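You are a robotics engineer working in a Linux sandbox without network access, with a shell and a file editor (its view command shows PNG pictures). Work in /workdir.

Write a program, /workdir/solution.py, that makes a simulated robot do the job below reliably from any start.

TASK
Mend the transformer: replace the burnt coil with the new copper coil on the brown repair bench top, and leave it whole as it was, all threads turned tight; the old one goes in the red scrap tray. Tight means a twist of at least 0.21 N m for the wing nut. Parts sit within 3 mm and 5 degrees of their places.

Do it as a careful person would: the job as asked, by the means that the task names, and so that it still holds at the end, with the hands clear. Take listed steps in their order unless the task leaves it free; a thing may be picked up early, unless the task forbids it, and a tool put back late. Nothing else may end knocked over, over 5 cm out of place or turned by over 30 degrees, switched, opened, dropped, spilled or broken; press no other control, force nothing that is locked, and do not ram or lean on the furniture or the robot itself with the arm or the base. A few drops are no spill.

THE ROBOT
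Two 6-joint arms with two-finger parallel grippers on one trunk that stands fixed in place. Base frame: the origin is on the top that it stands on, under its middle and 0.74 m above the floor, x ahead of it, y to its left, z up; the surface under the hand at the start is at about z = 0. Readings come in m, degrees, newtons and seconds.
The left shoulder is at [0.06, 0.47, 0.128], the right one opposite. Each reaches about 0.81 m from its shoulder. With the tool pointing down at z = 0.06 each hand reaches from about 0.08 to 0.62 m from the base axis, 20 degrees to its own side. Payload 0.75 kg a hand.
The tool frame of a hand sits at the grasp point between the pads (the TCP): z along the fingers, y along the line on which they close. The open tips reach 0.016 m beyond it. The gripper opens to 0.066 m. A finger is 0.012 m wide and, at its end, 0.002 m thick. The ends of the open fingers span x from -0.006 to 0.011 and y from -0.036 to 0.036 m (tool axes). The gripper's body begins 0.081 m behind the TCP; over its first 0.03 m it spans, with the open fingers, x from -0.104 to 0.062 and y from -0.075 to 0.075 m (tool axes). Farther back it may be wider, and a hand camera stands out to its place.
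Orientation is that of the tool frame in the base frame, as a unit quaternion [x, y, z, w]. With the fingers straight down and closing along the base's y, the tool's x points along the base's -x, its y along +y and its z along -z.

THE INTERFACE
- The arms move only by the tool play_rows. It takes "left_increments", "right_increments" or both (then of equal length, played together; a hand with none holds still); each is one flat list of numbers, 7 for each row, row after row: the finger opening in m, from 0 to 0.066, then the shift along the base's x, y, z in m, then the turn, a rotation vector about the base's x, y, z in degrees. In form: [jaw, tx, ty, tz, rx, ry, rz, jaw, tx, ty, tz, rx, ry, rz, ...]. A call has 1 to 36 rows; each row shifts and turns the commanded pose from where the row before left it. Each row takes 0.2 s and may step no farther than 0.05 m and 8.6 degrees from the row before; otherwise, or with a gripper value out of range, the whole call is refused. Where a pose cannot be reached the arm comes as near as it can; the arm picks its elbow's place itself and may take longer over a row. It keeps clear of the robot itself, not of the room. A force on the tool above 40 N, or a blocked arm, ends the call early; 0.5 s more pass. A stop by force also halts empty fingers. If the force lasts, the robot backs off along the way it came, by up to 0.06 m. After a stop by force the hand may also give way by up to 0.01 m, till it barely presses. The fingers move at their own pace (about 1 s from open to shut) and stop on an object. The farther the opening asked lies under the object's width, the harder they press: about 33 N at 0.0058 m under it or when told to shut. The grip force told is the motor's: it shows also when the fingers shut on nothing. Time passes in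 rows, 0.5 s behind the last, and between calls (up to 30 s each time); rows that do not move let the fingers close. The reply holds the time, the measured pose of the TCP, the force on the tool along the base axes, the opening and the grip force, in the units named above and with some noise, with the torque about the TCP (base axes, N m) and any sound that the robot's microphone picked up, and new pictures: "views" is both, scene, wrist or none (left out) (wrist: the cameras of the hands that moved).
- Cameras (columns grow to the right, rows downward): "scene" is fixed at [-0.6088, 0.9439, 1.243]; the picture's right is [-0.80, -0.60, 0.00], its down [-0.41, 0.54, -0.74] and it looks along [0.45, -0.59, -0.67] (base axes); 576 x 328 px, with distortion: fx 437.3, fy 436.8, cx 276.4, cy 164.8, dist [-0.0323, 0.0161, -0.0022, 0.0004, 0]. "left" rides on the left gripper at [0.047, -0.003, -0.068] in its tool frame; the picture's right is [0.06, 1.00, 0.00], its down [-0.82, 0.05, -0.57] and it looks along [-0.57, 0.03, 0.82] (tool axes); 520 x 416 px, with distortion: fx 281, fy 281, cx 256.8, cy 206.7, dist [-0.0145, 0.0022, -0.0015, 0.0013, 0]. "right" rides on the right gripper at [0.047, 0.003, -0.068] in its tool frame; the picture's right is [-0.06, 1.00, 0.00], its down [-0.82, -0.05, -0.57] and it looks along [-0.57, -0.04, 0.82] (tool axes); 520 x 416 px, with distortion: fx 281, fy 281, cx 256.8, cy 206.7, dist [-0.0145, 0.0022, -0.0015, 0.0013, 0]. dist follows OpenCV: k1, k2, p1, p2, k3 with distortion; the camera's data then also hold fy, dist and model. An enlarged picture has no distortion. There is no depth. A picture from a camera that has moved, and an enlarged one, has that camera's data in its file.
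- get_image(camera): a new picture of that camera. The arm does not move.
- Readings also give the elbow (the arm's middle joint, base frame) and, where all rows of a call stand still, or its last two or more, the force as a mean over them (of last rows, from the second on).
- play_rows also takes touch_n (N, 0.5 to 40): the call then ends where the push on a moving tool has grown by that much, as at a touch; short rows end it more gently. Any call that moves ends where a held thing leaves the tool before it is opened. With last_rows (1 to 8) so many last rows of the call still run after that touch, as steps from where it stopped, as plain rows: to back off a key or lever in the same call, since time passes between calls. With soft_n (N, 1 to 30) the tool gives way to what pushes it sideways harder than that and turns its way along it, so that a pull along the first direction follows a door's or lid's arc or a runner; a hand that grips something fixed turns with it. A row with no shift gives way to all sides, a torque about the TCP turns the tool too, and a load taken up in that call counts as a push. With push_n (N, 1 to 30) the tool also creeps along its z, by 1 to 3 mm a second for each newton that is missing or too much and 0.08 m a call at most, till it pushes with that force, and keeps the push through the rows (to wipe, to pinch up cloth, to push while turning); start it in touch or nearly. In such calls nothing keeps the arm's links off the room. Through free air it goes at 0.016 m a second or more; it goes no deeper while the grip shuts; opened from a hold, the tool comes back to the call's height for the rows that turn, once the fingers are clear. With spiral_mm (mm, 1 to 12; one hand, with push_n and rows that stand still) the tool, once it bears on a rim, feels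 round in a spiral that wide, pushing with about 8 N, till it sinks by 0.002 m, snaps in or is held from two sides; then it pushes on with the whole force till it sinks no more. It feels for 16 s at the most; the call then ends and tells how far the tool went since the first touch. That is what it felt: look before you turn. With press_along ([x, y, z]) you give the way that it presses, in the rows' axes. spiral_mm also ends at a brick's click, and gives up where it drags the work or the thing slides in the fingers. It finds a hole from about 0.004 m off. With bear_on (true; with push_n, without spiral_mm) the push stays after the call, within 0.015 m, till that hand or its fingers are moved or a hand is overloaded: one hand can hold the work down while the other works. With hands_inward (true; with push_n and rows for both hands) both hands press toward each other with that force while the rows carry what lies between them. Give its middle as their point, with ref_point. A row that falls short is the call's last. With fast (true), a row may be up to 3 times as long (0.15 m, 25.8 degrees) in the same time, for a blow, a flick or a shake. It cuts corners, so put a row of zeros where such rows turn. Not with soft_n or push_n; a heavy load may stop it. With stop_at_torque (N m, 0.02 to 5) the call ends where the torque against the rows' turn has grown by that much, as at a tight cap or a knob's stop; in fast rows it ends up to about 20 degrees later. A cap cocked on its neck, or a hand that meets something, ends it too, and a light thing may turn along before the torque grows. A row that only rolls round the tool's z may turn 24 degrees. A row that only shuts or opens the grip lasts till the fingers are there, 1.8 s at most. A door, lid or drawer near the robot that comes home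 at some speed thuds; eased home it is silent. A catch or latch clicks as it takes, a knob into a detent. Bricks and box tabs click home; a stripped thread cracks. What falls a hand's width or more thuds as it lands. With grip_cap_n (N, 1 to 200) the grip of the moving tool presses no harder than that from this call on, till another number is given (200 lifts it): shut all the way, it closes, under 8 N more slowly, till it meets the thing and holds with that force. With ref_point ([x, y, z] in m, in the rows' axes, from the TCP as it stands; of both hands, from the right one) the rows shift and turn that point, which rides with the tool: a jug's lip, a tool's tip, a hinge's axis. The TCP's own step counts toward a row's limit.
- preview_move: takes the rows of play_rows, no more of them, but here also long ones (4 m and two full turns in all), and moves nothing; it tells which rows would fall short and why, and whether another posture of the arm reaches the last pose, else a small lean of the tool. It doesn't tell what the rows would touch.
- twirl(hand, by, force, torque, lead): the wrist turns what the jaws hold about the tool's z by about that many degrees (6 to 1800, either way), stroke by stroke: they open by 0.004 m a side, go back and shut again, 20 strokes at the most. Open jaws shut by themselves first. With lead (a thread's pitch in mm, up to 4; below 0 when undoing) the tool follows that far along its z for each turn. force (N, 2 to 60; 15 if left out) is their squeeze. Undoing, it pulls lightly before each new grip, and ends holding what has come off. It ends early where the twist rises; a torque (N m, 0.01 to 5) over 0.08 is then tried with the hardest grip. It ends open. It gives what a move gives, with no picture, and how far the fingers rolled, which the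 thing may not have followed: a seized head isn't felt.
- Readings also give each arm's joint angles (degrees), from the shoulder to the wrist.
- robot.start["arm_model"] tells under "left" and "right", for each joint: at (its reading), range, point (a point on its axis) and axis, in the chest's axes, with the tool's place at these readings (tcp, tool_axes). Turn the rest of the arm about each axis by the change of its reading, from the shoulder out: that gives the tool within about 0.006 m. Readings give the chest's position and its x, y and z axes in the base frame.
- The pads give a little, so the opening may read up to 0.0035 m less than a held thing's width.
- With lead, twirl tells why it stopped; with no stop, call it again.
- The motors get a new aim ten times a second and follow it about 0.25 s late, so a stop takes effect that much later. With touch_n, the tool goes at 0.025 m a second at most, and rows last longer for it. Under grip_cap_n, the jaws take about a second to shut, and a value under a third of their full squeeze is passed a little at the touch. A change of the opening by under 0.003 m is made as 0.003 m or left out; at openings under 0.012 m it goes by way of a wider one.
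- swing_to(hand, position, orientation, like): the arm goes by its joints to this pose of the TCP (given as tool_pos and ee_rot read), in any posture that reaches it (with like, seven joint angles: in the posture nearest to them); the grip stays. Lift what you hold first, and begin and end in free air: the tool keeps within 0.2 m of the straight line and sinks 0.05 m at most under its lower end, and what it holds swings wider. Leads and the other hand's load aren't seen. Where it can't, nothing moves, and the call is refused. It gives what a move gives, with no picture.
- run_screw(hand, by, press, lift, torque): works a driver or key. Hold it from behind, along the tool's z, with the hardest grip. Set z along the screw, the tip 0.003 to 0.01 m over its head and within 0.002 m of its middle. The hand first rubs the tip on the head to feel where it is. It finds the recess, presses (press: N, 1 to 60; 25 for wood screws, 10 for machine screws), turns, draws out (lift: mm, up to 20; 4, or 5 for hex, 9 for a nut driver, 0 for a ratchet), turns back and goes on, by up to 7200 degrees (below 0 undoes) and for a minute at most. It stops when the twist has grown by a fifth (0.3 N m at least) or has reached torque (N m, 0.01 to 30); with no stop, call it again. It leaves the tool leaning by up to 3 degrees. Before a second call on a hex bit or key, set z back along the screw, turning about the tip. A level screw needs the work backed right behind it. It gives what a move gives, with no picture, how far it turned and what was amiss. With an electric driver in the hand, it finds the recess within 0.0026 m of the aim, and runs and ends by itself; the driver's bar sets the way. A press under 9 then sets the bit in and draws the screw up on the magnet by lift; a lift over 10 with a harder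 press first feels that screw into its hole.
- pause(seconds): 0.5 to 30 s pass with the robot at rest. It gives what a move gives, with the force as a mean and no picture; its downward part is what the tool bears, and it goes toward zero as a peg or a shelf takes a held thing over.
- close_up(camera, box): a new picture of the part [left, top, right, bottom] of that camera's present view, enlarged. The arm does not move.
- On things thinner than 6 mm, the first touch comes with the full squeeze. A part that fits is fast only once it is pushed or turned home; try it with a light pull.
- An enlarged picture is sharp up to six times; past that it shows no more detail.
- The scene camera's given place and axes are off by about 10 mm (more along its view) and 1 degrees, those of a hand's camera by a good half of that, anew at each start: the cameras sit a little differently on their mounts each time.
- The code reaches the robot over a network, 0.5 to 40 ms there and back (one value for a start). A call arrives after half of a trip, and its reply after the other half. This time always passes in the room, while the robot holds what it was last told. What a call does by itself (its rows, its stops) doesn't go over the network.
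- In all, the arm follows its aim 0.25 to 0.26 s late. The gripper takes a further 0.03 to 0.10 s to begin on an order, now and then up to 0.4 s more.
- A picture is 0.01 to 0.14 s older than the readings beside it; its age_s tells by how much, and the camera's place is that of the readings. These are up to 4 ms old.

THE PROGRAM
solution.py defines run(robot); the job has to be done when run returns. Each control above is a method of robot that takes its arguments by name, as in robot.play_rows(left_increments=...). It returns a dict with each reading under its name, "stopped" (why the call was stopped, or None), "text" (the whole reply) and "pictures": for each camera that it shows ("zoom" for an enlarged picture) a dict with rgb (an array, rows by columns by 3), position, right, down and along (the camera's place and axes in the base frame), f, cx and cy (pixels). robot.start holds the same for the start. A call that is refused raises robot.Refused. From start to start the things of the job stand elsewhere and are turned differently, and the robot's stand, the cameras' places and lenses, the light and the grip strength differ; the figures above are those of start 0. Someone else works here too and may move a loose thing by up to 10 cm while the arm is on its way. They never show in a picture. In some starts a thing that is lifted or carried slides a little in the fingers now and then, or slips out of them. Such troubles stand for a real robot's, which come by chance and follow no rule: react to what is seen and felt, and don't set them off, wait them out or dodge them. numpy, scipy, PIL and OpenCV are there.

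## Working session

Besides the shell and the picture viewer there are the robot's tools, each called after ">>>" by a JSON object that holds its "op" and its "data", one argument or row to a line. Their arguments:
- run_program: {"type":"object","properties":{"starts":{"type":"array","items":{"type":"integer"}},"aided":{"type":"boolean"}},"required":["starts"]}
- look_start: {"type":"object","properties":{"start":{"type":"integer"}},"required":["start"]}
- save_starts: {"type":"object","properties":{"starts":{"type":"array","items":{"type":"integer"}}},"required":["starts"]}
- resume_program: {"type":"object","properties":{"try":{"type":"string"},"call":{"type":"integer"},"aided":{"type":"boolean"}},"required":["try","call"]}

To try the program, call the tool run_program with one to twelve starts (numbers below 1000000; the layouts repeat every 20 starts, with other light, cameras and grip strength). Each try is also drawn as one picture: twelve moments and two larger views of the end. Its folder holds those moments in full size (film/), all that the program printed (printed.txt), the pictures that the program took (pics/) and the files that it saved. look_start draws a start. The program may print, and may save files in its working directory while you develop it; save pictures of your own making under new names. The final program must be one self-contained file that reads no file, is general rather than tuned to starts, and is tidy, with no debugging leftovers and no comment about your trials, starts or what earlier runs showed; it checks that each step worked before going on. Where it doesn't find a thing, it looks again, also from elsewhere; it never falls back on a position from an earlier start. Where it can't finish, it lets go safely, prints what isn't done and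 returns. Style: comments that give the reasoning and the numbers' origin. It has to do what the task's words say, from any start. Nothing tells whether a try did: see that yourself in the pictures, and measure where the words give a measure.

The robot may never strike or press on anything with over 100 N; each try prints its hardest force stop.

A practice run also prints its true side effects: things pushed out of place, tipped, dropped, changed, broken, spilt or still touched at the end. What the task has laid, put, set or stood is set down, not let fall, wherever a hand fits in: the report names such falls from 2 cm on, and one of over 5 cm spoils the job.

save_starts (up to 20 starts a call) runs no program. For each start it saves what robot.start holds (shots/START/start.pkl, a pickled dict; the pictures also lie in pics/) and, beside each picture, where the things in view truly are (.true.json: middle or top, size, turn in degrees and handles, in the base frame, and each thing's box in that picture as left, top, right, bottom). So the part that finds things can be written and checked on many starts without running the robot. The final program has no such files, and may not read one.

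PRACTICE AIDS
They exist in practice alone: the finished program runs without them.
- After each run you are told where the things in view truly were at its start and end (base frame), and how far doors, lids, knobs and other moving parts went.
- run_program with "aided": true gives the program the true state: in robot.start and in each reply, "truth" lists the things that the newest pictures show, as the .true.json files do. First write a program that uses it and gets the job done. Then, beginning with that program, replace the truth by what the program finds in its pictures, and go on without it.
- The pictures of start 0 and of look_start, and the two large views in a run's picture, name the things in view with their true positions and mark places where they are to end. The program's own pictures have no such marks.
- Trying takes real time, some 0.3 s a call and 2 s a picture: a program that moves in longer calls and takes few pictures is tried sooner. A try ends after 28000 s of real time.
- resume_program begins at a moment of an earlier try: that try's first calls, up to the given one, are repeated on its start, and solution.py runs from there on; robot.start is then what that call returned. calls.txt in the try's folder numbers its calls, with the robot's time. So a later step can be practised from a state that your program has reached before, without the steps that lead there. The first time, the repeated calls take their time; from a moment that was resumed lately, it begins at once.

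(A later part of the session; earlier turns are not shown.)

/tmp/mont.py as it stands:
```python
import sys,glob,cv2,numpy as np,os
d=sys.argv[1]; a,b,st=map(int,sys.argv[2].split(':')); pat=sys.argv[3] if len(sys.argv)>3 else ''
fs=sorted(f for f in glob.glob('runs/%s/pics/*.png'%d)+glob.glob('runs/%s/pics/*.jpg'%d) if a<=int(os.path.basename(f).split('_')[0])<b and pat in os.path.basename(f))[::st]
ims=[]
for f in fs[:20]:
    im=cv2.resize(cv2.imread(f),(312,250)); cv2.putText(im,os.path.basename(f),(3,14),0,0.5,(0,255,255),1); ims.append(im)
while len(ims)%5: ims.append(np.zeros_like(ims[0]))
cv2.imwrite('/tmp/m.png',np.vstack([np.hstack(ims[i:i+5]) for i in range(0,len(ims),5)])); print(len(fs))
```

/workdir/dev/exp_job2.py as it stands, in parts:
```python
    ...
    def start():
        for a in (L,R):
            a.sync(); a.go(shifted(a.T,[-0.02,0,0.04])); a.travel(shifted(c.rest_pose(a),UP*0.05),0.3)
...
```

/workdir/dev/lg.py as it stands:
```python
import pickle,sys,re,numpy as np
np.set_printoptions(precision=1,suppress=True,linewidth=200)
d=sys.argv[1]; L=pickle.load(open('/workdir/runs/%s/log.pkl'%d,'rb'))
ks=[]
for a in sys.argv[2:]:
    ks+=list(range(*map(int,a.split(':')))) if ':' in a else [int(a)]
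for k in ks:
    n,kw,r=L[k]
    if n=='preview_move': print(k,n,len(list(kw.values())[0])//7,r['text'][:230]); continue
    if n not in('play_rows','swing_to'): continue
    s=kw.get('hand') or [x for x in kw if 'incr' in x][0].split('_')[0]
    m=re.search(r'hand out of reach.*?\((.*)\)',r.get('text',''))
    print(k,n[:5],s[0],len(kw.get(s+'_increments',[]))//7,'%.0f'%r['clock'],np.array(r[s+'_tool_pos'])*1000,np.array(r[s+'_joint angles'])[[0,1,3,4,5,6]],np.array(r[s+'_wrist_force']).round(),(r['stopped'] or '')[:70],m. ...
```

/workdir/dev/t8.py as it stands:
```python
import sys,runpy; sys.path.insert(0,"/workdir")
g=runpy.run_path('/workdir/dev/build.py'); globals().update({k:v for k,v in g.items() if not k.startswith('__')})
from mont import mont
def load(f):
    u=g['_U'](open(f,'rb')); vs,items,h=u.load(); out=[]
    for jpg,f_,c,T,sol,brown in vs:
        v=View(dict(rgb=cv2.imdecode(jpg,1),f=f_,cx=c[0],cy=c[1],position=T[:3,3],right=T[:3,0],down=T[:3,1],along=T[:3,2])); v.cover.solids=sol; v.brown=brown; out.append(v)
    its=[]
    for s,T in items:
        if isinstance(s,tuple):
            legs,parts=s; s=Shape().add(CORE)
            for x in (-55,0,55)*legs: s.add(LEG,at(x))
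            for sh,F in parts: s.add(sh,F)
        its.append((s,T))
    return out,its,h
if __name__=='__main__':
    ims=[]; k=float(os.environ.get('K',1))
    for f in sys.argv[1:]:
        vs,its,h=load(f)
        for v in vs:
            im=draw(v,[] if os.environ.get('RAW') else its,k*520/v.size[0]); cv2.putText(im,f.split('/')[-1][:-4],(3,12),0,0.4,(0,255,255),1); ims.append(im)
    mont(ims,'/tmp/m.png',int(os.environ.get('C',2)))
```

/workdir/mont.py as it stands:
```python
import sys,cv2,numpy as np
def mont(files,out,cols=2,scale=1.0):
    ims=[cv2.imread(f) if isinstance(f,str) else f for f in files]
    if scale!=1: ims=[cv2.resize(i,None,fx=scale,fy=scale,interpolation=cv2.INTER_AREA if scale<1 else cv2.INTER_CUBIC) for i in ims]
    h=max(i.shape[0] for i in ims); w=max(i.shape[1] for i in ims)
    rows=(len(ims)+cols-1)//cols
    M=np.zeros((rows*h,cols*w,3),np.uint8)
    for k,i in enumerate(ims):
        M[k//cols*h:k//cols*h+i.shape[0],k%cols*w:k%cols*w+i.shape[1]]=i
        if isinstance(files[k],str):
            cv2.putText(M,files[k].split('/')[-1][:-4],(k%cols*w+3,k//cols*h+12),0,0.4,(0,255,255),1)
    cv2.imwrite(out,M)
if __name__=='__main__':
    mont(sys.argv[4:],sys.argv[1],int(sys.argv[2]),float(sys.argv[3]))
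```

```bash
cd /workdir; cut -c1-200 runs/069_start7/notes.txt | head -90; ls runs/069_start7 | grep jpg
```

```text
[3 892]  fly right #0 top 0.180 cost 0.1
[6 895]  fly right #0 top 0.180 cost 0.0
[9 900]  fly right #0 top 0.180 cost 0.0
[11 908]    spot clamp channel 0.93 n159 [130.13 -58.59  -9.17   0.46  -2.56  84.  ] [0.92 0.87]
[11 908]    spot clamp channel 0.94 n231 [128.98 -58.33  -8.89   5.9    2.72  84.04] [0.92 0.87]
[11 908]    spot clamp channel 0.71 n106 [ 140.5  -148.75   60.53   49.12   79.35   43.74] [0.56 0.36]
[11 908]    back 0.69 [-1.38  1.92 -0.51  0.64  0.98 -0.12]
[11 908] LOCATED clamp channel False [ 129.    -56.84   10.49  120.14 -133.63   -1.77] was [145.99 -52.89  -3.96   7.87  -9.98 -93.14]
[11 908] NO PLAN [22125.87 22128.54 22155.5  22200.86]
[12 908] plan clamp channel #0 12.2 right [ 216.54 -330.71    0.      0.      0.    -40.  ] twist 4 tilt 31 lean 150
[13 908]  fly right #0 top 0.179 cost 0.1
[16 928]    see clamp channel 0.70 n567 (1) [-2.    0.86  1.18 -0.66 -0.49  0.48]
[20 931]    see clamp channel 0.65 n570 (1) [ 0.45  2.98 -1.78  0.86 -0.04  0.14]
[21 933] ENDED stopped in row 4 (right hand): the force on the tool passed its limit at 48 N (the readings are from after the stop); the commanded pose is now the measured one
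[22 934] gripped clamp channel stopped in row 4 (right hand): the force on the tool passed its limit at 48 N (the readings are from after the stop); the commanded pose is now the measured one 0.0496 0
[25 938] MISHAP Missing install ['clamp channel']
[26 938]  fly right #0 top 0.180 cost 0.1
[29 941]  fly right #0 top 0.180 cost 0.0
[32 946]  fly right #0 top 0.180 cost 0.0
[34 954]    spot clamp channel 0.91 n161 [130.35 -57.01  -8.19  -0.45  -0.86  84.16] [0.94 0.8 ]
[34 954]    spot clamp channel 0.91 n235 [129.82 -57.61  -7.08   1.49   0.97  84.18] [0.94 0.81]
[34 954]    back 0.67 [-1.27  0.89 -0.31  0.76 -0.97 -0.22]
[34 954] LOCATED clamp channel False [ 128.34  -56.88   10.69 -119.58  132.88   -0.14] was [ 127.45  -53.      9.9  -120.92  133.03    1.45]
[34 954] NO PLAN [22151.36 22154.75 22181.12 22226.84]
[35 954] plan clamp channel #0 8.6 right [ 216.27 -330.75    0.      0.      0.    -40.  ] twist 4 tilt 16 lean 165
[36 954]  fly right #0 top 0.182 cost 0.1
[39 972]    see clamp channel 0.72 n577 (1) [-0.86  0.54  1.14 -0.87  1.2   0.26]
[43 976]    see clamp channel 0.68 n610 (1) [-0.3   0.31 -0.21  0.09  0.    0.1 ]
[47 982] gripped clamp channel None 0.035 30.4 [-0.18 -0.75 -1.13 -0.09 -0.3  -0.27]
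[48 984] lifted [-0.15  1.94 31.34  0.5  -0.21  0.3 ] F [ 1.2  7.2 -1.1]
[50 984]    load 0.53 n462 [  0.13   1.05  -1.09 -10.02   0.88  -0.11] in hand [ 84.87  -0.01 -26.71   0.08 155.    -0.17]
[51 987] light 0.035 6.9
[52 991] hangs 0.035 7.1 [-0.6  0.  -2.9]
[56 1004] laid 0.0347 31.8 [-0.5  1.7 -0.2]
[58 1005]    dip from 27.6 went 7.9 [-0.3  1.  -4.1]
[59 1007]    dip from 19.8 went 4.2 [-4.5 -3.3  4. ]
[60 1009]    dip from 15.6 went 0.1 [-7.9 -4.4 17.1]
[63 1012] MISHAP Missing install ['clamp channel']
[64 1012]  fly right #0 top 0.210 cost 0.1
[67 1019]  fly right #0 top 0.180 cost 0.0
[70 1024]  fly right #0 top 0.181 cost 0.0
[72 1031]    spot clamp channel 0.95 n191 [ 204.42 -325.73   -1.74    2.01    0.89  139.28] [0.96 0.97]
[72 1031]    spot clamp channel 0.95 n191 [ 204.15 -325.64   -1.72    1.88    2.01  139.23] [0.96 0.97]
[72 1031]    back 0.43 [-2.82  3.97 14.87 -1.78 -0.69 -0.37]
[72 1031] LOCATED clamp channel False [ 204.15 -325.64   -1.72   -1.58    1.48  -40.75] was [ 216.27 -330.75    0.      0.      0.    -40.  ]
[73 1031] plan clamp channel #0 1.2 right False twist 93 tilt 2 lean 0
[74 1031]  fly right #0 top 0.178 cost 0.1
[78 1044]    see clamp channel 0.89 n505 (1) [-2.49  3.55 -0.98  0.47 -1.87  0.12]
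[82 1048]    see clamp channel 0.84 n527 (1) [0.11 0.56 0.35 0.29 0.09 0.01]
[85 1053] gripped clamp channel None 0.0347 29.8 [-0.75 -0.45 -0.55  0.35 -0.27 -0.06]
[86 1055] lifted [ 0.12  0.85 30.8   0.21 -0.19  0.22] F [ 3.6  2.7 -3.2]
[88 1055]    load 0.72 n555 [ 0.95 -0.61  0.16  0.08  0.58 -0.02] in hand [ 1.5   0.22 -0.73 -0.32  0.47  0.02]
[89 1055]  fly right #0 top 0.154 cost 0.2
[92 1061]    load 0.70 n553 [ 0.21 -0.11  0.22 -0.31  0.17 -0.07] in hand [ 1.72  0.14 -0.95 -0.34  0.37  0.07]
[92 1061]    core 0.81 n141 [ 0.45 -0.24 -0.09 -0.18  0.23  0.2 ]
[95 1066]    load 0.69 n552 [-0.07 -0.13  0.4   0.12  0.43  0.05] in hand [ 1.81  0.12 -1.35 -0.39  0.16 -0.05]
[95 1066]    core 0.70 n165 [-0.72 -0.12 -0.07 -0.16 -0.36  0.2 ]
[101 1074]    load 0.81 n552 [-0.07 -0.81 -0.15  0.43  0.3  -0.07] in hand [ 2.72 -0.01 -1.21 -0.3   0.58  0.08]
[101 1074] align [ 0.09  0.47 -0.93 -0.85  0.3   0.24]
[104 1077]    load 0.78 n553 [-0.06  0.09 -0.07  0.01  0.32 -0.06] in hand [ 2.63  0.01 -1.15 -0.32  0.59  0.06]
[104 1077] entered 6.522908675279134 0.019626340890516923 [ 1.1  0.4 -3.5]
[105 1079] down [-0.58 -1.13  0.8   0.04  0.05  0.26] [-1.9 -4.4 -6.3]
[106 1081]    dip from 106.3 went 1.3 [0.1 5.2 4.1]
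[106 1081] rests [-0.05 -1.02 -0.49  0.04  0.2   0.23]
[111 1084]    core 0.74 n417 [ 0.42 -0.21  0.6   0.05  0.25  0.08]
[111 1084]    see clamp channel 0.72 n504 (1) [-0.06 -0.71 -0.92  0.42 -0.12  0.24] off seat [ 0.71 -0.07 -0.92  0.12  0.41  0.24]
hang990.jpg
laid1003.jpg
```

```bash
cd /workdir; python3 dev/lg.py 069_start7 19:23 2>&1 | cut -c1-260 | head -30; python3 - <<'EOF'
import cv2,numpy as np
a=[cv2.imread('/workdir/runs/069_start7/'+n) for n in ('hang990.jpg','laid1003.jpg')]
cv2.imwrite('/tmp/m.png',np.hstack([cv2.resize(x,(576,328)) for x in a]))
EOF
```

```text
21 play_ r 5 933 [ 119.7 -141.4   22.5] [ 77.4  -2.4 144.7  31.    7.5 -41.7] [-2. -4.  4.] stopped in row 4 (right hand): the force on the tool passed its limit  
22 swing r 0 934 [ 119.5 -141.5   22.5] [ 77.4  -2.4 144.7  30.9   7.6 -41.8] [-2.  3. -2.]  
```

View /tmp/m.png

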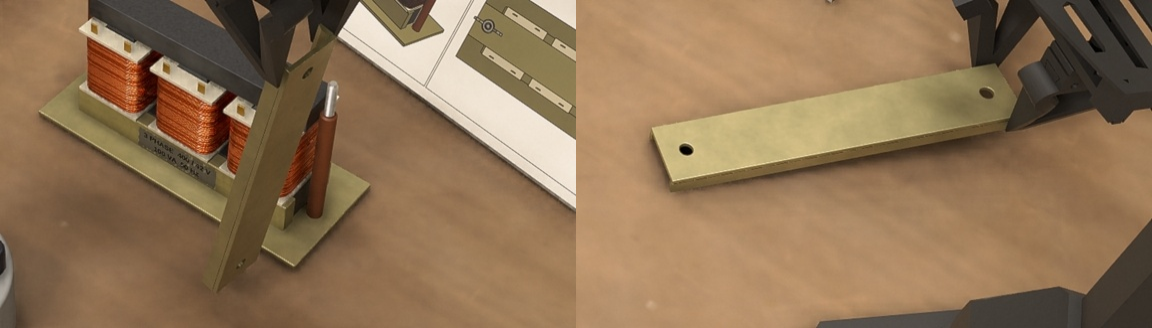

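```bash
cd /workdir; python3 dev/lg.py 069_start7 16:26 2>&1 | cut -c1-200; python3 dev/lg.py 069_start7 43:48 2>&1 | cut -c1-200; ls runs/069_start7/film; cat dev/lg.py; cd runs/069_start7; C=2 K=1.0 python3 ../../dev/t8.py v0020_see.pkl v0043_see.pkl
```

```text
17 play_ r 5 930 [ 118.5 -144.1   40.4] [ 77.8  -6.2 143.4  15.1  13.1 -25.1] [-2. -4. -3.]  
18 play_ r 4 931 [ 118.8 -142.1   42. ] [ 77.8  -6.3 143.4  15.7  12.5 -25.9] [ 0.  0. -3.]  
21 play_ r 5 933 [ 119.7 -141.4   22.5] [ 77.4  -2.4 144.7  31.    7.5 -41.7] [-2. -4.  4.] stopped in row 4 (right hand): the force on the tool passed its limit  
22 swing r 0 934 [ 119.5 -141.5   22.5] [ 77.4  -2.4 144.7  30.9   7.6 -41.8] [-2.  3. -2.]  
23 play_ r 1 935 [ 119.5 -141.5   22.5] [ 77.4  -2.4 144.7  30.9   7.6 -41.8] [-2.  1. -1.]  
24 play_ r 2 936 [ 119.5 -141.5   22.5] [ 77.4  -2.4 144.7  30.9   7.6 -41.8] [-1.  2. -1.]  
25 play_ r 6 938 [ 120.1 -141.3   46.7] [ 77.2  -7.1 143.1  17.6  13.3 -28.2] [0. 2. 0.]  
44 play_ r 5 978 [ 118.7 -139.8   21.4] [ 79.4   1.9 133.    1.8  29.5 -11.7] [-1. -1.  2.]  
45 play_ r 4 980 [ 120.5 -138.4   22.8] [ 79.3   1.7 133.1   1.2  29.1 -10.8] [-1.  1. -3.]  
46 play_ r 4 981 [ 120.2 -137.9   21.7] [ 79.4   2.  133.1   1.1  28.8 -10.5] [-0.  0. -3.]  
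47 play_ r 2 982 [ 119.8 -137.9   21.7] [ 79.5   2.  133.1   1.2  28.8 -10.4] [ 0.  6. -0.]  
00_0s.png
01_43s.png
02_89s.png
03_115s.png
04_189s.png
05_261s.png
06_362s.png
07_507s.png
08_698s.png
09_828s.png
10_972s.png
11_1085s.png
import pickle,sys,re,numpy as np
np.set_printoptions(precision=1,suppress=True,linewidth=200)
d=sys.argv[1]; L=pickle.load(open('/workdir/runs/%s/log.pkl'%d,'rb'))
ks=[]
for a in sys.argv[2:]:
    ks+=list(range(*map(int,a.split(':')))) if ':' in a else [int(a)]
for k in ks:
    n,kw,r=L[k]
    if n=='preview_move': print(k,n,len(list(kw.values())[0])//7,r['text'][:230]); continue
    if n not in('play_rows','swing_to'): continue
    s=kw.get('hand') or [x for x in kw if 'incr' in x][0].split('_')[0]
    m=re.search(r'hand out of reach.*?\((.*)\)',r.get('text',''))
    print(k,n[:5],s[0],len(kw.get(s+'_increments',[]))//7,'%.0f'%r['clock'],np.array(r[s+'_tool_pos'])*1000,np.array(r[s+'_joint angles'])[[0,1,3,4,5,6]],np.array(r[s+'_wrist_force']).round(),(r['stopped'] or '')[:70],m.group(1)[:90] if m else '')
```

>>> {"op": "resume_program", "data": {
  "try": "068_start2",
  "call": 718,
  "aided": true
}}

```text
start 2: the program ran to its end; ended at 1180 s after 106 calls; force stops 0; side effects: none; picture: runs/070_start2/film.png
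truly, at the start (base frame, m): copper coil middle [0.155, 0.015, 0.056], turned -90.0 degrees; copper coil middle [0.077, -0.316, 0.03], turned -47.0 degrees; copper coil middle [0.155, -0.095, 0.056], turned -90.0 degrees; laminated bar middle [0.155, -0.04, 0.088], turned -90.0 degrees; clamp channel middle [0.155, -0.04, 0.093], turned -90.0 degrees; wing nut middle [0.155, 0.046, 0.107], turned -90.0 degrees; wing nut middle [0.155, -0.126, 0.107], turned -90.0 degrees; burnt coil middle [0.155, -0.04, 0.056], turned -90.0 degrees; red scrap tray top [0.185, 0.235, 0.004], turned -90.0 degrees; leaflet middle [0.4, -0.2, 0.133], turned -76.0 degrees; transformer core middle [0.155, -0.04, 0.057], turned -90.0 degrees; red scrap tray middle [0.185, 0.235, 0.015], turned -90.0 degrees
truly, at the end (base frame, m): copper coil middle [0.155, 0.015, 0.056], turned -90.0 degrees; copper coil middle [0.155, -0.04, 0.056], turned -90.0 degrees; copper coil middle [0.155, -0.095, 0.056], turned -90.0 degrees; laminated bar middle [0.155, -0.04, 0.088], turned -90.0 degrees; clamp channel middle [0.155, -0.041, 0.094], turned -90.0 degrees; wing nut middle [0.043, 0.179, 0.009], turned 178.0 degrees; wing nut middle [-0.016, -0.201, 0.009], turned 7.0 degrees; burnt coil middle [0.183, 0.24, 0.034], turned -61.0 degrees; red scrap tray top [0.185, 0.235, 0.004], turned -90.0 degrees; transformer core middle [0.155, -0.04, 0.057], turned -90.0 degrees; leaflet middle [0.413, -0.202, 0.133], turned -80.0 degrees; red scrap tray middle [0.185, 0.235, 0.015], turned -90.0 degrees; yellow wound tooth middle [-0.115, -0.3, 0.034], turned -84.0 degrees
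done 10
```

>>> {"op": "resume_program", "data": {
  "try": "056_start17",
  "call": 614,
  "aided": true
}}

```text
start 17: the program ran to its end; ended at 1100 s after 127 calls; force stops 1, the hardest at 42 N; side effects: none; picture: runs/071_start17/film.png
truly, at the start (base frame, m): copper coil middle [0.205, 0.015, 0.056], turned -90.0 degrees; copper coil middle [0.189, -0.233, 0.03], turned -156.0 degrees; copper coil middle [0.205, -0.095, 0.056], turned -90.0 degrees; laminated bar middle [0.205, -0.04, 0.088], turned -90.0 degrees; clamp channel middle [0.205, -0.04, 0.093], turned -90.0 degrees; wing nut middle [0.205, 0.046, 0.107], turned -90.0 degrees; wing nut middle [0.205, -0.126, 0.107], turned -90.0 degrees; burnt coil middle [0.205, -0.04, 0.056], turned -90.0 degrees; red scrap tray top [0.235, 0.235, 0.004], turned -90.0 degrees; leaflet middle [0.466, 0.028, 0.133], turned -99.0 degrees; transformer core middle [0.205, -0.04, 0.057], turned -90.0 degrees; red scrap tray middle [0.235, 0.235, 0.015], turned -90.0 degrees
truly, at the end (base frame, m): copper coil middle [0.205, 0.015, 0.056], turned -90.0 degrees; copper coil middle [0.205, -0.04, 0.056], turned -90.0 degrees; copper coil middle [0.205, -0.095, 0.056], turned -90.0 degrees; laminated bar middle [0.205, -0.041, 0.088], turned -90.0 degrees; clamp channel middle [0.204, -0.041, 0.094], turned -90.0 degrees; wing nut middle [0.089, 0.12, 0.009], turned -174.0 degrees; wing nut middle [0.076, -0.153, 0.009], turned -28.0 degrees; burnt coil middle [0.237, 0.235, 0.034], turned -53.0 degrees; red scrap tray top [0.235, 0.235, 0.004], turned -90.0 degrees; transformer core middle [0.205, -0.04, 0.057], turned -90.0 degrees; red scrap tray middle [0.235, 0.235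, 0.015], turned -90.0 degrees; leaflet middle [0.466, 0.028, 0.133], turned -99.0 degrees; yellow wound tooth middle [-0.065, -0.3, 0.034], turned -84.0 degrees
done 10
```

```bash
cd /workdir; for r in 070_start2 071_start17; do echo == $r; grep -E "ENDED|MISHAP|plan|PLAN|LOCATED|gripped|light|hangs|laid|back|STOPPED" runs/$r/notes.txt | cut -c1-190; done; python3 - <<'EOF'
import pickle
s=pickle.load(open('/workdir/shots/0/start.pkl','rb'))
print([j['range'] for j in s['arm_model']['right']['joints']] if 'joints' in s['arm_model']['right'] else s['arm_model']['right'])
EOF
```

```text
== 070_start2
[11 1026]    back 0.66 [-1.61 -1.25 -0.74 -1.08 -1.16  1.79]
[11 1026] LOCATED clamp channel False [ 264.31  -26.36   10.28 -133.58  120.62   -2.49] was [162.64 -38.52 133.88  -0.03  -0.79 -44.62]
[11 1026] NO PLAN [22339.8  22347.35 22402.95 22421.21]
[14 1044] plan clamp channel #0 14.0 left [ 325.8   179.33    0.     -0.     -0.   -120.  ] twist -20 tilt 31 lean 150
[23 1054] gripped clamp channel None 0.0348 29.6 [-0.42 -0.16  0.49  0.01  0.11 -0.2 ]
[27 1058] light 0.035 6.8
[28 1062] hangs 0.035 7.3 [-0.1  2.3 -4.1]
[32 1076] laid 0.0345 32.2 [ 0.6 -1.2 -2.9]
[39 1085] MISHAP Missing install ['clamp channel']
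[48 1104]    back 0.48 [-3.25 -1.74 12.44  1.87 -6.58  0.6 ]
[48 1104] LOCATED clamp channel False [ 325.1   170.77   -2.71    4.01   -8.02 -118.46] was [ 325.8   179.33    0.     -0.     -0.   -120.  ]
[49 1104] plan clamp channel #0 3.1 left False twist -70 tilt 7 lean 0
[60 1120] gripped clamp channel None 0.0348 30.2 [ 0.21  0.67  0.62 -0.19  0.17 -0.08]
== 071_start17
[11 904]    back 0.75 [-1.83  1.47  0.91 -0.27 -0.27 -0.03]
[11 904] LOCATED clamp channel False [ 137.21  -81.22   11.91  131.18 -123.24    0.59] was [136.42 -82.64  -8.53  -0.93   1.94 -86.62]
[11 904] NO PLAN [22140.04 22145.5  22162.28 22215.22]
[12 904] plan clamp channel #0 3.8 right [ 277.21 -263.86    0.      0.      0.    -20.  ] twist 19 tilt 15 lean 165
[23 932] ENDED stopped in row 4 (right hand): the force on the tool passed its limit at 42 N (the readings are from after the stop); the commanded pose is now the measured one
[24 933] gripped clamp channel stopped in row 4 (right hand): the force on the tool passed its limit at 42 N (the readings are from after the stop); the commanded pose is now the measured on
[27 936] MISHAP Missing install ['clamp channel']
[36 953]    back 0.75 [-1.96  1.35  0.42 -0.06  0.68  0.07]
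[36 953] LOCATED clamp channel False [ 136.78  -81.13   11.42  130.8  -122.91   -0.72] was [ 137.87  -77.88    8.32 -130.74  122.53    0.19]
[36 953] NO PLAN [22122.39 22127.26 22144.57 22197.75]
[37 953] plan clamp channel #0 7.5 right [ 276.66 -263.75    0.      0.      0.    -20.  ] twist 19 tilt 30 lean 150
[63 1002] gripped clamp channel None 0.0348 28.9 [-1.56  0.85  1.64 -0.71  0.21  0.16]
[67 1006] light 0.0351 6.8
[68 1010] hangs 0.0348 8.0 [-0.9 -1.2 -5.5]
[72 1022] laid 0.0346 31.6 [0.  0.6 0.8]
[78 1030] MISHAP Missing install ['clamp channel']
[87 1046]    back 0.43 [-0.25  0.3  18.1   3.36 -3.85  0.08]
[87 1046] LOCATED clamp channel False [ 267.67 -263.87   -0.71   -6.71    0.32  -20.61] was [ 276.66 -263.75    0.      0.      0.    -20.  ]
[88 1046] plan clamp channel #0 1.6 right False twist 114 tilt 7 lean 0
[100 1068] gripped clamp channel None 0.0348 30.8 [-0.08 -0.53 -0.48 -0.17 -0.04  0.03]
{'at': [50.24, 8.29, 0.0, 71.53, 0.03, 100.88, 50.15], 'range': [[-175.0, 175.0], [-104.0, 70.0], [0.0, 0.0], [2.0, 178.0], [-175.0, 175.0], [-105.0, 126.0], [-175.0, 175.0]], 'point': [[0.06, -0.47, -0.048], [0.06, -0.47, 0.0], [0.06, -0.47, 0.0], [0.1254, -0.3914, 0.2883], [0.2513, -0.2401, 0.3236], [0.3142, -0.1645, 0.3413], [0.3134, -0.1654, 0.2366]], 'axis': [[0.0, 0.0, 1.0], [-0.7687, 0.6396, 0.0], [0.0, 0.0, 0.0], [-0.7687, 0.6396, 0.0], [0.6295, 0.7566, 0.1767], [-0.7687, 0.6396, 0.0004], [-0.0082, -0.0092, -0.9999]], 'slides': [False, False, False, False, False, False, False], 'tcp': [0.3127, -0.1663, 0.1416], 'tool_axes': [[-1.0, -0.0007, 0.0074], [-0.0008, 1.0, -0.0092], [-0.0074, -0.0092, -0.9999]]}
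```

```bash
cd /workdir; sed -n 95,356p dev/p1_motion.py
```

```text
def wrap(a, period=2 * np.pi):
    return (a + period / 2) % period - period / 2


def shifted(T, d):
    return pose(T[:3, 3] + d, T)


def level(T):
    """The pose T set upright on the bench."""
    return pose([*T[:2, 3], 0], rz(yaw_of(T)))


def gap(A, B):
    """Shift and turn, along the base axes, that lead from pose A to pose B."""
    return np.r_[B[:3, 3] - A[:3, 3], rotvec(B[:3, :3] @ A[:3, :3].T)]


def moved(T, d):
    """The pose T after such a shift and turn."""
    return pose(T[:3, 3] + d[:3], rot(d[3:]) @ T[:3, :3])


def apart(A, B):
    return np.linalg.norm(A[:3, 3] - B[:3, 3])


def down(p, heading):
    """Tool pointing down at p; its camera looks along the given heading."""
    return pose(p, rz(heading) @ np.diag([-1.0, 1.0, -1.0]))


# ---------------------------------------------------------------- arms

class Arm:
    """Brings an arm's readings to given values, although its joints are soft and stick.

    A joint stays put while its command is within a band round it. So a joint that is to move is
    commanded to the edge of its band, and one that is to stay is commanded to the middle.
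    """

    # The readings list seven joints, but the third one is locked.
    JOINTS = [0, 1, 3, 4, 5, 6]
    # Lower and upper edges of the bands: how far each joint lags when it is driven slowly either
    # way. Those of shoulder and elbow are lopsided by the arm's weight.
    EDGES = np.array([[-0.15, -0.4, -0.8, -0.2, -0.25, -0.22], [0.15, 0.15, 0.1, 0.2, 0.25, 0.22]]) * DEG
    # A joint's torque divided by its lag, in N m per radian.
    STIFFNESS = np.array([80.0, 80.0, 80.0, 11.0, 11.0, 11.0])

    def __init__(self, cell, side):
        self.cell, self.side = cell, side
        start = cell.robot.start
        model = start['arm_model'][side]
        chest = np.array(start['chest position'])
        self.q_at = np.radians(model['at'])[self.JOINTS]
        self.points = np.array(model['point'])[self.JOINTS] + chest
        axes = np.array(model['axis'])[self.JOINTS]
        self.axes = axes / np.linalg.norm(axes, axis=1)[:, None]
        self.tool_at = pose(np.array(model['tcp']) + chest,
                            Rot.from_matrix(np.array(model['tool_axes']).T).as_matrix())
        self.shoulder = self.points[1]
        self.jaw, self.weight = OPEN, 0.0
        self.read(start)
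        self.command, self.learned = self.T, np.zeros((2, 6))

    def chain(self, q):
        """Tool pose and Jacobian at the joint angles q."""
        T = np.eye(4)
        points, axes = np.empty((6, 3)), np.empty((6, 3))
        for j in range(6):
            points[j], axes[j] = apply(T, self.points[j]), T[:3, :3] @ self.axes[j]
            R = rot(self.axes[j] * (q[j] - self.q_at[j]))
            T = T @ pose(self.points[j] - R @ self.points[j], R)
        T = T @ self.tool_at
        return T, np.vstack([np.cross(axes, T[:3, 3] - points).T, axes.T])

    def fk(self, q):
        return self.chain(q)[0]

    def ik(self, T, q):
        """The joint angles near q that put the tool at T."""
        q = q.copy()
        for _ in range(40):
            now, J = self.chain(q)
            e = gap(now, T)
            if np.abs(e).max() < 1e-6:
                break
            step = np.linalg.solve(J.T @ J + 1e-5 * np.eye(6), J.T @ e)
            q += step * min(1.0, 0.3 / np.abs(step).max())
        return q

    def read(self, reply):
        """Take in a reply. Angles are told to 0.1 degrees, up to 1 mm at the tool; the finer pose refines them."""
        s = self.side
        q = np.radians(reply[s + '_joint angles'])[self.JOINTS]
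        told = pose(reply[s + '_tool_pos'], Rot.from_quat(reply[s + '_ee_rot']).as_matrix())
        T, J = self.chain(q)
        w = np.r_[[1 / (0.1 * MM)] * 3, [1 / (0.12 * DEG)] * 3]
        A = np.vstack([J * w[:, None], np.eye(6) / (0.1 * DEG)])
        self.q = q + np.linalg.lstsq(A, np.r_[gap(T, told) * w, np.zeros(6)], rcond=None)[0]
        self.T = self.fk(self.q)
        self.force = np.array(reply.get(s + '_mean force', reply[s + '_wrist_force']))  #dev
        self.torque = np.array(reply[s + '_torque'])
        self.width = reply[s + '_grip_width']
        self.squeeze = reply[s + '_gripper_force']

    def rows(self, rows):
        """Play rows of (opening, shift, turn), keeping track of the commanded pose. Returns why they ended early."""
        flat, wanted, command = [], self.command, self.command
        for row in rows:
            # Steps count in tenths of a millimetre; what is rounded off one is made up in the next.
            wanted = moved(wanted, row[1:])
            step = (gap(command, wanted) / ROW_UNITS).round(4)
            command = moved(command, step * ROW_UNITS)
            flat += [float(row[0]), *step.tolist()]
        reply = self.cell.call('play_rows', **{self.side + '_increments': flat})
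        self.jaw, self.command = rows[-1][0], command
        # A row that falls short ends the call too, though that does not count as a stop.
        stopped = reply['stopped'] or (SHORT if SHORT in reply['text'] else None)
        if stopped:
            note(self.cell, 'ENDED', stopped)  #dev
            self.sync()
        return stopped

    def sync(self):
        """Rows only shift the commanded pose. A swing to where the arm is sets it outright."""
        T = self.led(self.q, 0)
        try:
            self.cell.call('swing_to', hand=self.side, position=T[:3, 3].tolist(),
                           orientation=Rot.from_matrix(T[:3, :3]).as_quat().tolist(),
                           like=np.insert(np.degrees(self.q), 2, 0).tolist())
        except self.cell.robot.Refused:
            T = self.T
        self.command = T

    def polar(self, T):
        """Azimuth and distance from the shoulder, and the wrist's twist away from that azimuth."""
        dx, dy = T[:2, 3] - self.shoulder[:2]
        azimuth = np.arctan2(dy, dx)
        return azimuth, np.hypot(dx, dy), wrap(heading_of(T) - azimuth)

    def around(self, azimuth, radius, z):
        """The point at this azimuth and distance from the shoulder."""
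        return np.r_[self.shoulder[:2] + radius * np.array([np.cos(azimuth), np.sin(azimuth)]), z]

    def inward(self, T):
        """The level direction from T toward the shoulder."""
        return (self.shoulder - T[:3, 3]) * [1, 1, 0] / self.polar(T)[1]

    def stretch(self, T):
        """Distance from the shoulder to the wrist."""
        return np.linalg.norm(apply(T @ inv(self.tool_at), self.points[4]) - self.shoulder)

    def led(self, q, way):
        """The pose to command so that the joints go to q (way: -1 or 1) or stay there (way: 0)."""
        T, J = self.chain(q)
        low, high = self.EDGES + self.learned
        # The shoulder's lag on the way up grows with the arm's leverage, by 3.9 degrees a metre.
        low[1] -= 3.9 * DEG * self.polar(T)[1]
        return self.fk(q + (low + high) / 2 + way * (high - low) / 2 + self.weight * J[2] / self.STIFFNESS)

    def aim(self, poses):
        """Command these poses in turn, within the limits for a row (0.05 m, 8.6 degrees) and a call (36 rows)."""
        rows = []
        for a, b in zip([self.command] + poses, poses):
            d = gap(a, b)
            n = 1 + int(max(np.linalg.norm(d[:3]) / 0.049, np.linalg.norm(d[3:]) / (8.5 * DEG)))
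            rows += [np.r_[self.jaw, d / n]] * n
        for k in range(0, len(rows), 36):
            stopped = self.rows(rows[k:k + 36])
            if stopped:
                return stopped
        return None

    def roll_rows(self, angle, jaw, step=23 * DEG):
        """Rows that turn the last joint alone, counter-clockwise from above; such a row may turn 24 degrees."""
        n = 1 + int(abs(angle) / step)
        return [np.r_[jaw, 0, 0, 0, -self.command[:3, 2] * angle / n]] * n

    def track(self, path):
        """Lead the joints through path, half a band ahead of them, and leave the command where they end."""
        poses, way, last = [], np.zeros(6), self.q
        for q in path:
            way = np.clip(way + (q - last) / (0.15 * DEG), -1, 1)
            poses.append(self.led(q, way))
            last = q
        # Two rows at rest let the arm, which follows 0.25 s late, catch up.
        return self.aim(poses + [poses[-1], poses[-1], self.led(last, 0)])

    def go(self, *stations, step=0.025):
        """Straight lines through the given readings, a step in each row of 0.2 s."""
        path, T = [self.q], self.T
        for station in stations:
            d = gap(T, station)
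            n = int(max(1, np.ceil(np.linalg.norm(d[:3]) / step), np.ceil(np.linalg.norm(d[3:]) / (6 * DEG))))
            for k in range(1, n + 1):
                path.append(self.ik(moved(T, d * k / n), path[-1]))
            T = station
        return self.track(path[1:])

    def dip(self, depth, rows=1):
        """Down (or up) by the shoulder alone, so that the other joints keep their aim. Returns how far it went.

        The force reading is lost in friction, but the joints are soft: where the tool meets
        something, it presses with a few newtons and the way it went falls short.
        """
        start = self.T[2, 3]
        turn = np.eye(6)[1] * -depth / self.chain(self.q)[1][2, 1]
        self.track([self.q + turn * (k + 1) / rows for k in range(rows)])
        return start - self.T[2, 3]

    def relax(self):
        """Stop pressing, so that the hand does not jump when it lets go."""
        return self.aim([self.led(self.q, 0)])

    def settle(self, T, tol, tol_z=1.5 * MM, tilt=1 * DEG, yaw=1 * DEG, point=(0, 0, 0)):
        """Nudge the joints until a point on the tool is, within these bounds, where the reading T has it."""
        w = 1 / np.r_[tol, tol, tol_z, tilt, tilt, yaw]
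        goal, learned, stopped = T @ pose(point), self.learned, None
        for _ in range(16):
            now, J = self.chain(self.q)
            e = gap(now @ pose(point), goal) * w
            if np.hypot(*e[:2]) < 1 and np.abs(e[2:]).max() < 1:
                return None
            if apart(now, T) > 0.02:
                note(self.cell, 'ASTRAY', mmdeg(gap(now, T)))  #dev
                self.sync()
                stopped = SHORT
                break
            J[:3] += np.cross(J[3:].T, now[:3, :3] @ point).T
            dq = self.nudge(J * w[:, None], e)
            way, before = np.sign(dq), self.q
            stopped = self.aim([self.led(before + dq, way)] * 3 + [self.led(before + dq, 0)])
            if stopped:
                break
            # Friction changes with posture and load, so what a joint missed moves its band's edge;
            # one that stuck gets a little more. The bounds keep a blocked joint from winding up.
            got = self.q - before
            lesson = 0.4 * (dq - got) + 0.03 * DEG * way * (got * way < 0.25 * np.abs(dq))
            most = np.array([0.6, 1.5, 1.2, 0.6, 1.0, 0.6]) * DEG
            self.learned = np.clip(0.97 * self.learned + lesson * [way <= 0, way >= 0], -most, most)
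        # A tool that does not get there is held up by something; taken for friction, that would make it overshoot.
        note(self.cell, 'UNSETTLED', stopped, e, (self.learned - learned).ravel() / DEG)  #dev
        self.learned = learned
        return stopped

    @staticmethod
    def nudge(A, e):
        """The joint steps that best undo the error e, with few joints: each one that moves adds its own error.

        That error is taken as 0.08 degrees, the readings' grain, and 15 % of the step.
        """
        options = []
        for mask in range(1, 64):
            use = [j for j in range(6) if mask >> j & 1]
            dq = np.zeros(6)
            dq[use] = np.linalg.lstsq(A[:, use], e, rcond=None)[0]
            risk = (0.08 * DEG + 0.15 * np.abs(dq[use])) * np.linalg.norm(A[:, use], axis=0)
            options.append((np.sum((e - A @ dq) ** 2) + 0.3 * np.sum(risk ** 2), dq))
        return np.clip(min(options, key=lambda option: option[0])[1], -2 * DEG, 2 * DEG)
```

```bash
cd /workdir; python3 dev/lg.py 071_start17 17:25 2>&1 | cut -c1-160;  grep -E "^\[(1[3-9]|2[0-4]) " runs/071_start17/notes.txt | cut -c1-300; python3 dev/lg.py 071_start17 52:64 2>&1 | cut -c1-160; python3 - <<'EOF'
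import pickle
for r,k in (('071_start17',23),('069_start7',21)):
    L=pickle.load(open('/workdir/runs/%s/log.pkl'%r,'rb'))
    import numpy as np
    np.set_printoptions(precision=1,suppress=True,linewidth=200)
    print(np.array(L[k][1]['right_increments']).reshape(-1,7)*[1000,1000,1000,1000,1,1,1]); print(L[k][2]['text'][:900])
EOF
```

```text
17 play_ r 6 926 [ 140.2 -167.4   33.6] [ 70.9  -2.8 135.7  12.2  33.9 -26.8] [-1. -1. -4.]  
18 play_ r 4 928 [ 142.4 -162.7   39.3] [ 70.8  -3.2 135.   12.1  33.9 -26.6] [-0.  0.  2.]  
21 play_ r 6 930 [ 141.4 -166.8   18. ] [ 70.8  -0.3 136.9  13.3  29.8 -28.6] [ -2. -11.  15.]  
22 play_ r 4 931 [ 141.6 -166.7   18. ] [ 70.7  -0.3 137.   13.8  29.6 -29.3] [ 2. -7. 19.]  
23 play_ r 4 932 [ 141.4 -166.5   18.1] [ 70.6  -0.3 137.   14.2  29.5 -30.3] [ 0. -0.  7.] stopped in row 4 (right hand): the force on the tool passed its limi
24 swing r 0 933 [ 141.3 -166.5   18.1] [ 70.6  -0.3 137.   14.2  29.5 -30.3] [2. 1. 6.]  
[13 904]  fly right #0 top 0.179 cost 0.1
[16 924]    see clamp channel 0.71 n591 (1) [ 0.56  3.85 -4.35  1.23 -0.01  0.21]
[20 928]    see clamp channel 0.70 n643 (1) [ 0.1  -0.52  0.77 -0.29 -0.2  -0.07]
[23 932] ENDED stopped in row 4 (right hand): the force on the tool passed its limit at 42 N (the readings are from after the stop); the commanded pose is now the measured one
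[24 933] UNSETTLED stopped in row 4 (right hand): the force on the tool passed its limit at 42 N (the readings are from after the stop); the commanded pose is now the measured one [ 0.45  2.56 -2.15 -0.2  -0.09 -0.75] [ 0.06 -0.   -0.05 -0.   -0.38  0.    0.06  0.32 -0.05  0.02  0.    0.33]
[24 933] gripped clamp channel stopped in row 4 (right hand): the force on the tool passed its limit at 42 N (the readings are from after the stop); the commanded pose is now the measured one 0.0497 0.5 [-0.64 -2.2   2.85  0.31  0.05  1.33]
52 play_ r 4 987 [ 143.6 -166.5   19.1] [ 65.9  -3.6 147.2  60.7  15.8 -78.2] [ 0. -3.  6.]  
53 play_ r 4 989 [ 143.7 -166.4   19. ] [ 66.   -3.6 147.1  60.   15.7 -77. ] [ 1. -2.  8.]  
54 play_ r 4 990 [ 143.6 -166.4   18.9] [ 66.   -3.5 147.1  59.6  15.9 -76.6] [ 1. -1.  6.]  
55 play_ r 4 991 [ 143.6 -166.2   19. ] [ 66.1  -3.5 147.   58.9  15.8 -76.2] [ 2. -5.  8.]  
56 play_ r 4 993 [ 143.7 -166.3   18.9] [ 66.   -3.5 147.   59.   15.9 -75.9] [-1. -4.  8.]  
57 play_ r 4 994 [ 143.6 -166.1   19. ] [ 66.2  -3.5 146.8  57.6  15.9 -74.8] [-3. -4.  7.]  
58 play_ r 4 995 [ 143.7 -166.2   18.9] [ 66.2  -3.5 146.7  56.4  16.  -73.1] [2. 1. 7.]  
59 play_ r 4 997 [ 143.6 -166.2   18.9] [ 66.3  -3.5 146.6  55.9  16.  -72.6] [-1. -1.  7.]  
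60 play_ r 4 998 [ 143.7 -166.2   18.9] [ 66.3  -3.5 146.6  55.8  16.  -72.4] [-3.  5.  4.]  
61 play_ r 4 999 [ 143.6 -166.    19.1] [ 66.3  -3.4 146.5  55.5  16.1 -72.8] [1. 1. 8.]  
62 play_ r 4 1001 [ 143.8 -166.2   19. ] [ 66.3  -3.4 146.4  54.8  16.2 -71.8] [-4.  5.  4.]  
63 play_ r 2 1002 [ 142.  -166.3   19.1] [ 66.5  -3.5 146.4  54.3  16.6 -71.4] [-4.  2.  6.]  
[[50.  -0.9  0.1 -6.2 -0.5  0.2 -0.4]
 [50.   0.  -0.  -0.   0.   0.   0. ]
 [50.   0.  -0.  -0.   0.   0.   0. ]
 [50.   0.8  0.6  5.7  0.7 -0.3  0.2]]
clock: 932.5
left_tool_pos: [0.1452, 0.2819, 0.2426]
left_ee_rot: [0.602, 0.798, 0.019, 0.018]
left_wrist_force: [0.5, 0.2, -0.3]
left_torque: [0.02, 0.03, 0.02]
left_grip_width: 0.0656
left_gripper_force: 0.1
left_joint angles: [68.5, -29.3, 0.0, 114.9, -3.0, 93.9, -5.7]
left_elbow: [0.025, 0.5581, 0.4191]
right_tool_pos: [0.1414, -0.1665, 0.0181]
right_ee_rot: [-0.696, 0.704, 0.11, 0.087]
right_wrist_force: [0.5, -0.4, 7.4]
right_torque: [-0.21, 0.27, 0.2]
right_grip_width: 0.05
right_gripper_force: 0.4
right_joint angles: [70.6, -0.3, 0.0, 137.0, 14.2, 29.5, -30.3]
right_elbow: [0.0791, -0.415, 0.428]
right joints allow a turn about the tool's z of: [200.0, -140.0]
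chest position: [0.0001, -0.0001, 0.1279]
chest axes: [[1.0, 0.0, 0.0], [0.0, 1.0, -0.0001], [0.0, 0.0001, 1.0]]
stops so far: 1, the hardest at 42 N
stopped in row 4 (right hand): the force on the tool passed its limit at 
[[ 50.    0.2  -3.6 -20.1  -1.2   0.1   0.1]
 [ 50.    1.4   1.3 -10.6   0.4  -0.1  -0.2]
 [ 50.   -0.   -0.   -0.   -0.    0.   -0. ]
 [ 50.   -0.   -0.   -0.   -0.    0.   -0. ]
 [ 50.   -0.5   5.4   8.7   1.4  -0.1   0.1]]
clock: 933.3
left_tool_pos: [0.1409, 0.2708, 0.2452]
left_ee_rot: [0.621, 0.783, -0.013, 0.026]
left_wrist_force: [0.3, -1.1, 0.9]
left_torque: [0.0, -0.02, 0.02]
left_grip_width: 0.0657
left_gripper_force: 0.1
left_joint angles: [68.1, -29.4, 0.0, 114.4, -0.2, 91.7, -8.8]
left_elbow: [0.024, 0.5589, 0.419]
right_tool_pos: [0.1197, -0.1414, 0.0225]
right_ee_rot: [-0.676, 0.685, 0.175, 0.208]
right_wrist_force: [-1.8, -4.1, 4.4]
right_torque: [0.09, -0.31, -0.24]
right_grip_width: 0.0493
right_gripper_force: 0.1
right_joint angles: [77.4, -2.4, 0.0, 144.7, 31.0, 7.5, -41.7]
right_elbow: [0.0701, -0.4241, 0.43]
right joints allow a turn about the tool's z of: [220.0, -140.0]
chest position: [-0.0, -0.0003, 0.128]
chest axes: [[1.0, 0.0, 0.0], [0.0, 1.0, -0.0001], [0.0, 0.0001, 1.0]]
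stops so far: 1, the hardest at 48 N
stopped in row 4 (right hand): the force on the tool passed its limit a
```

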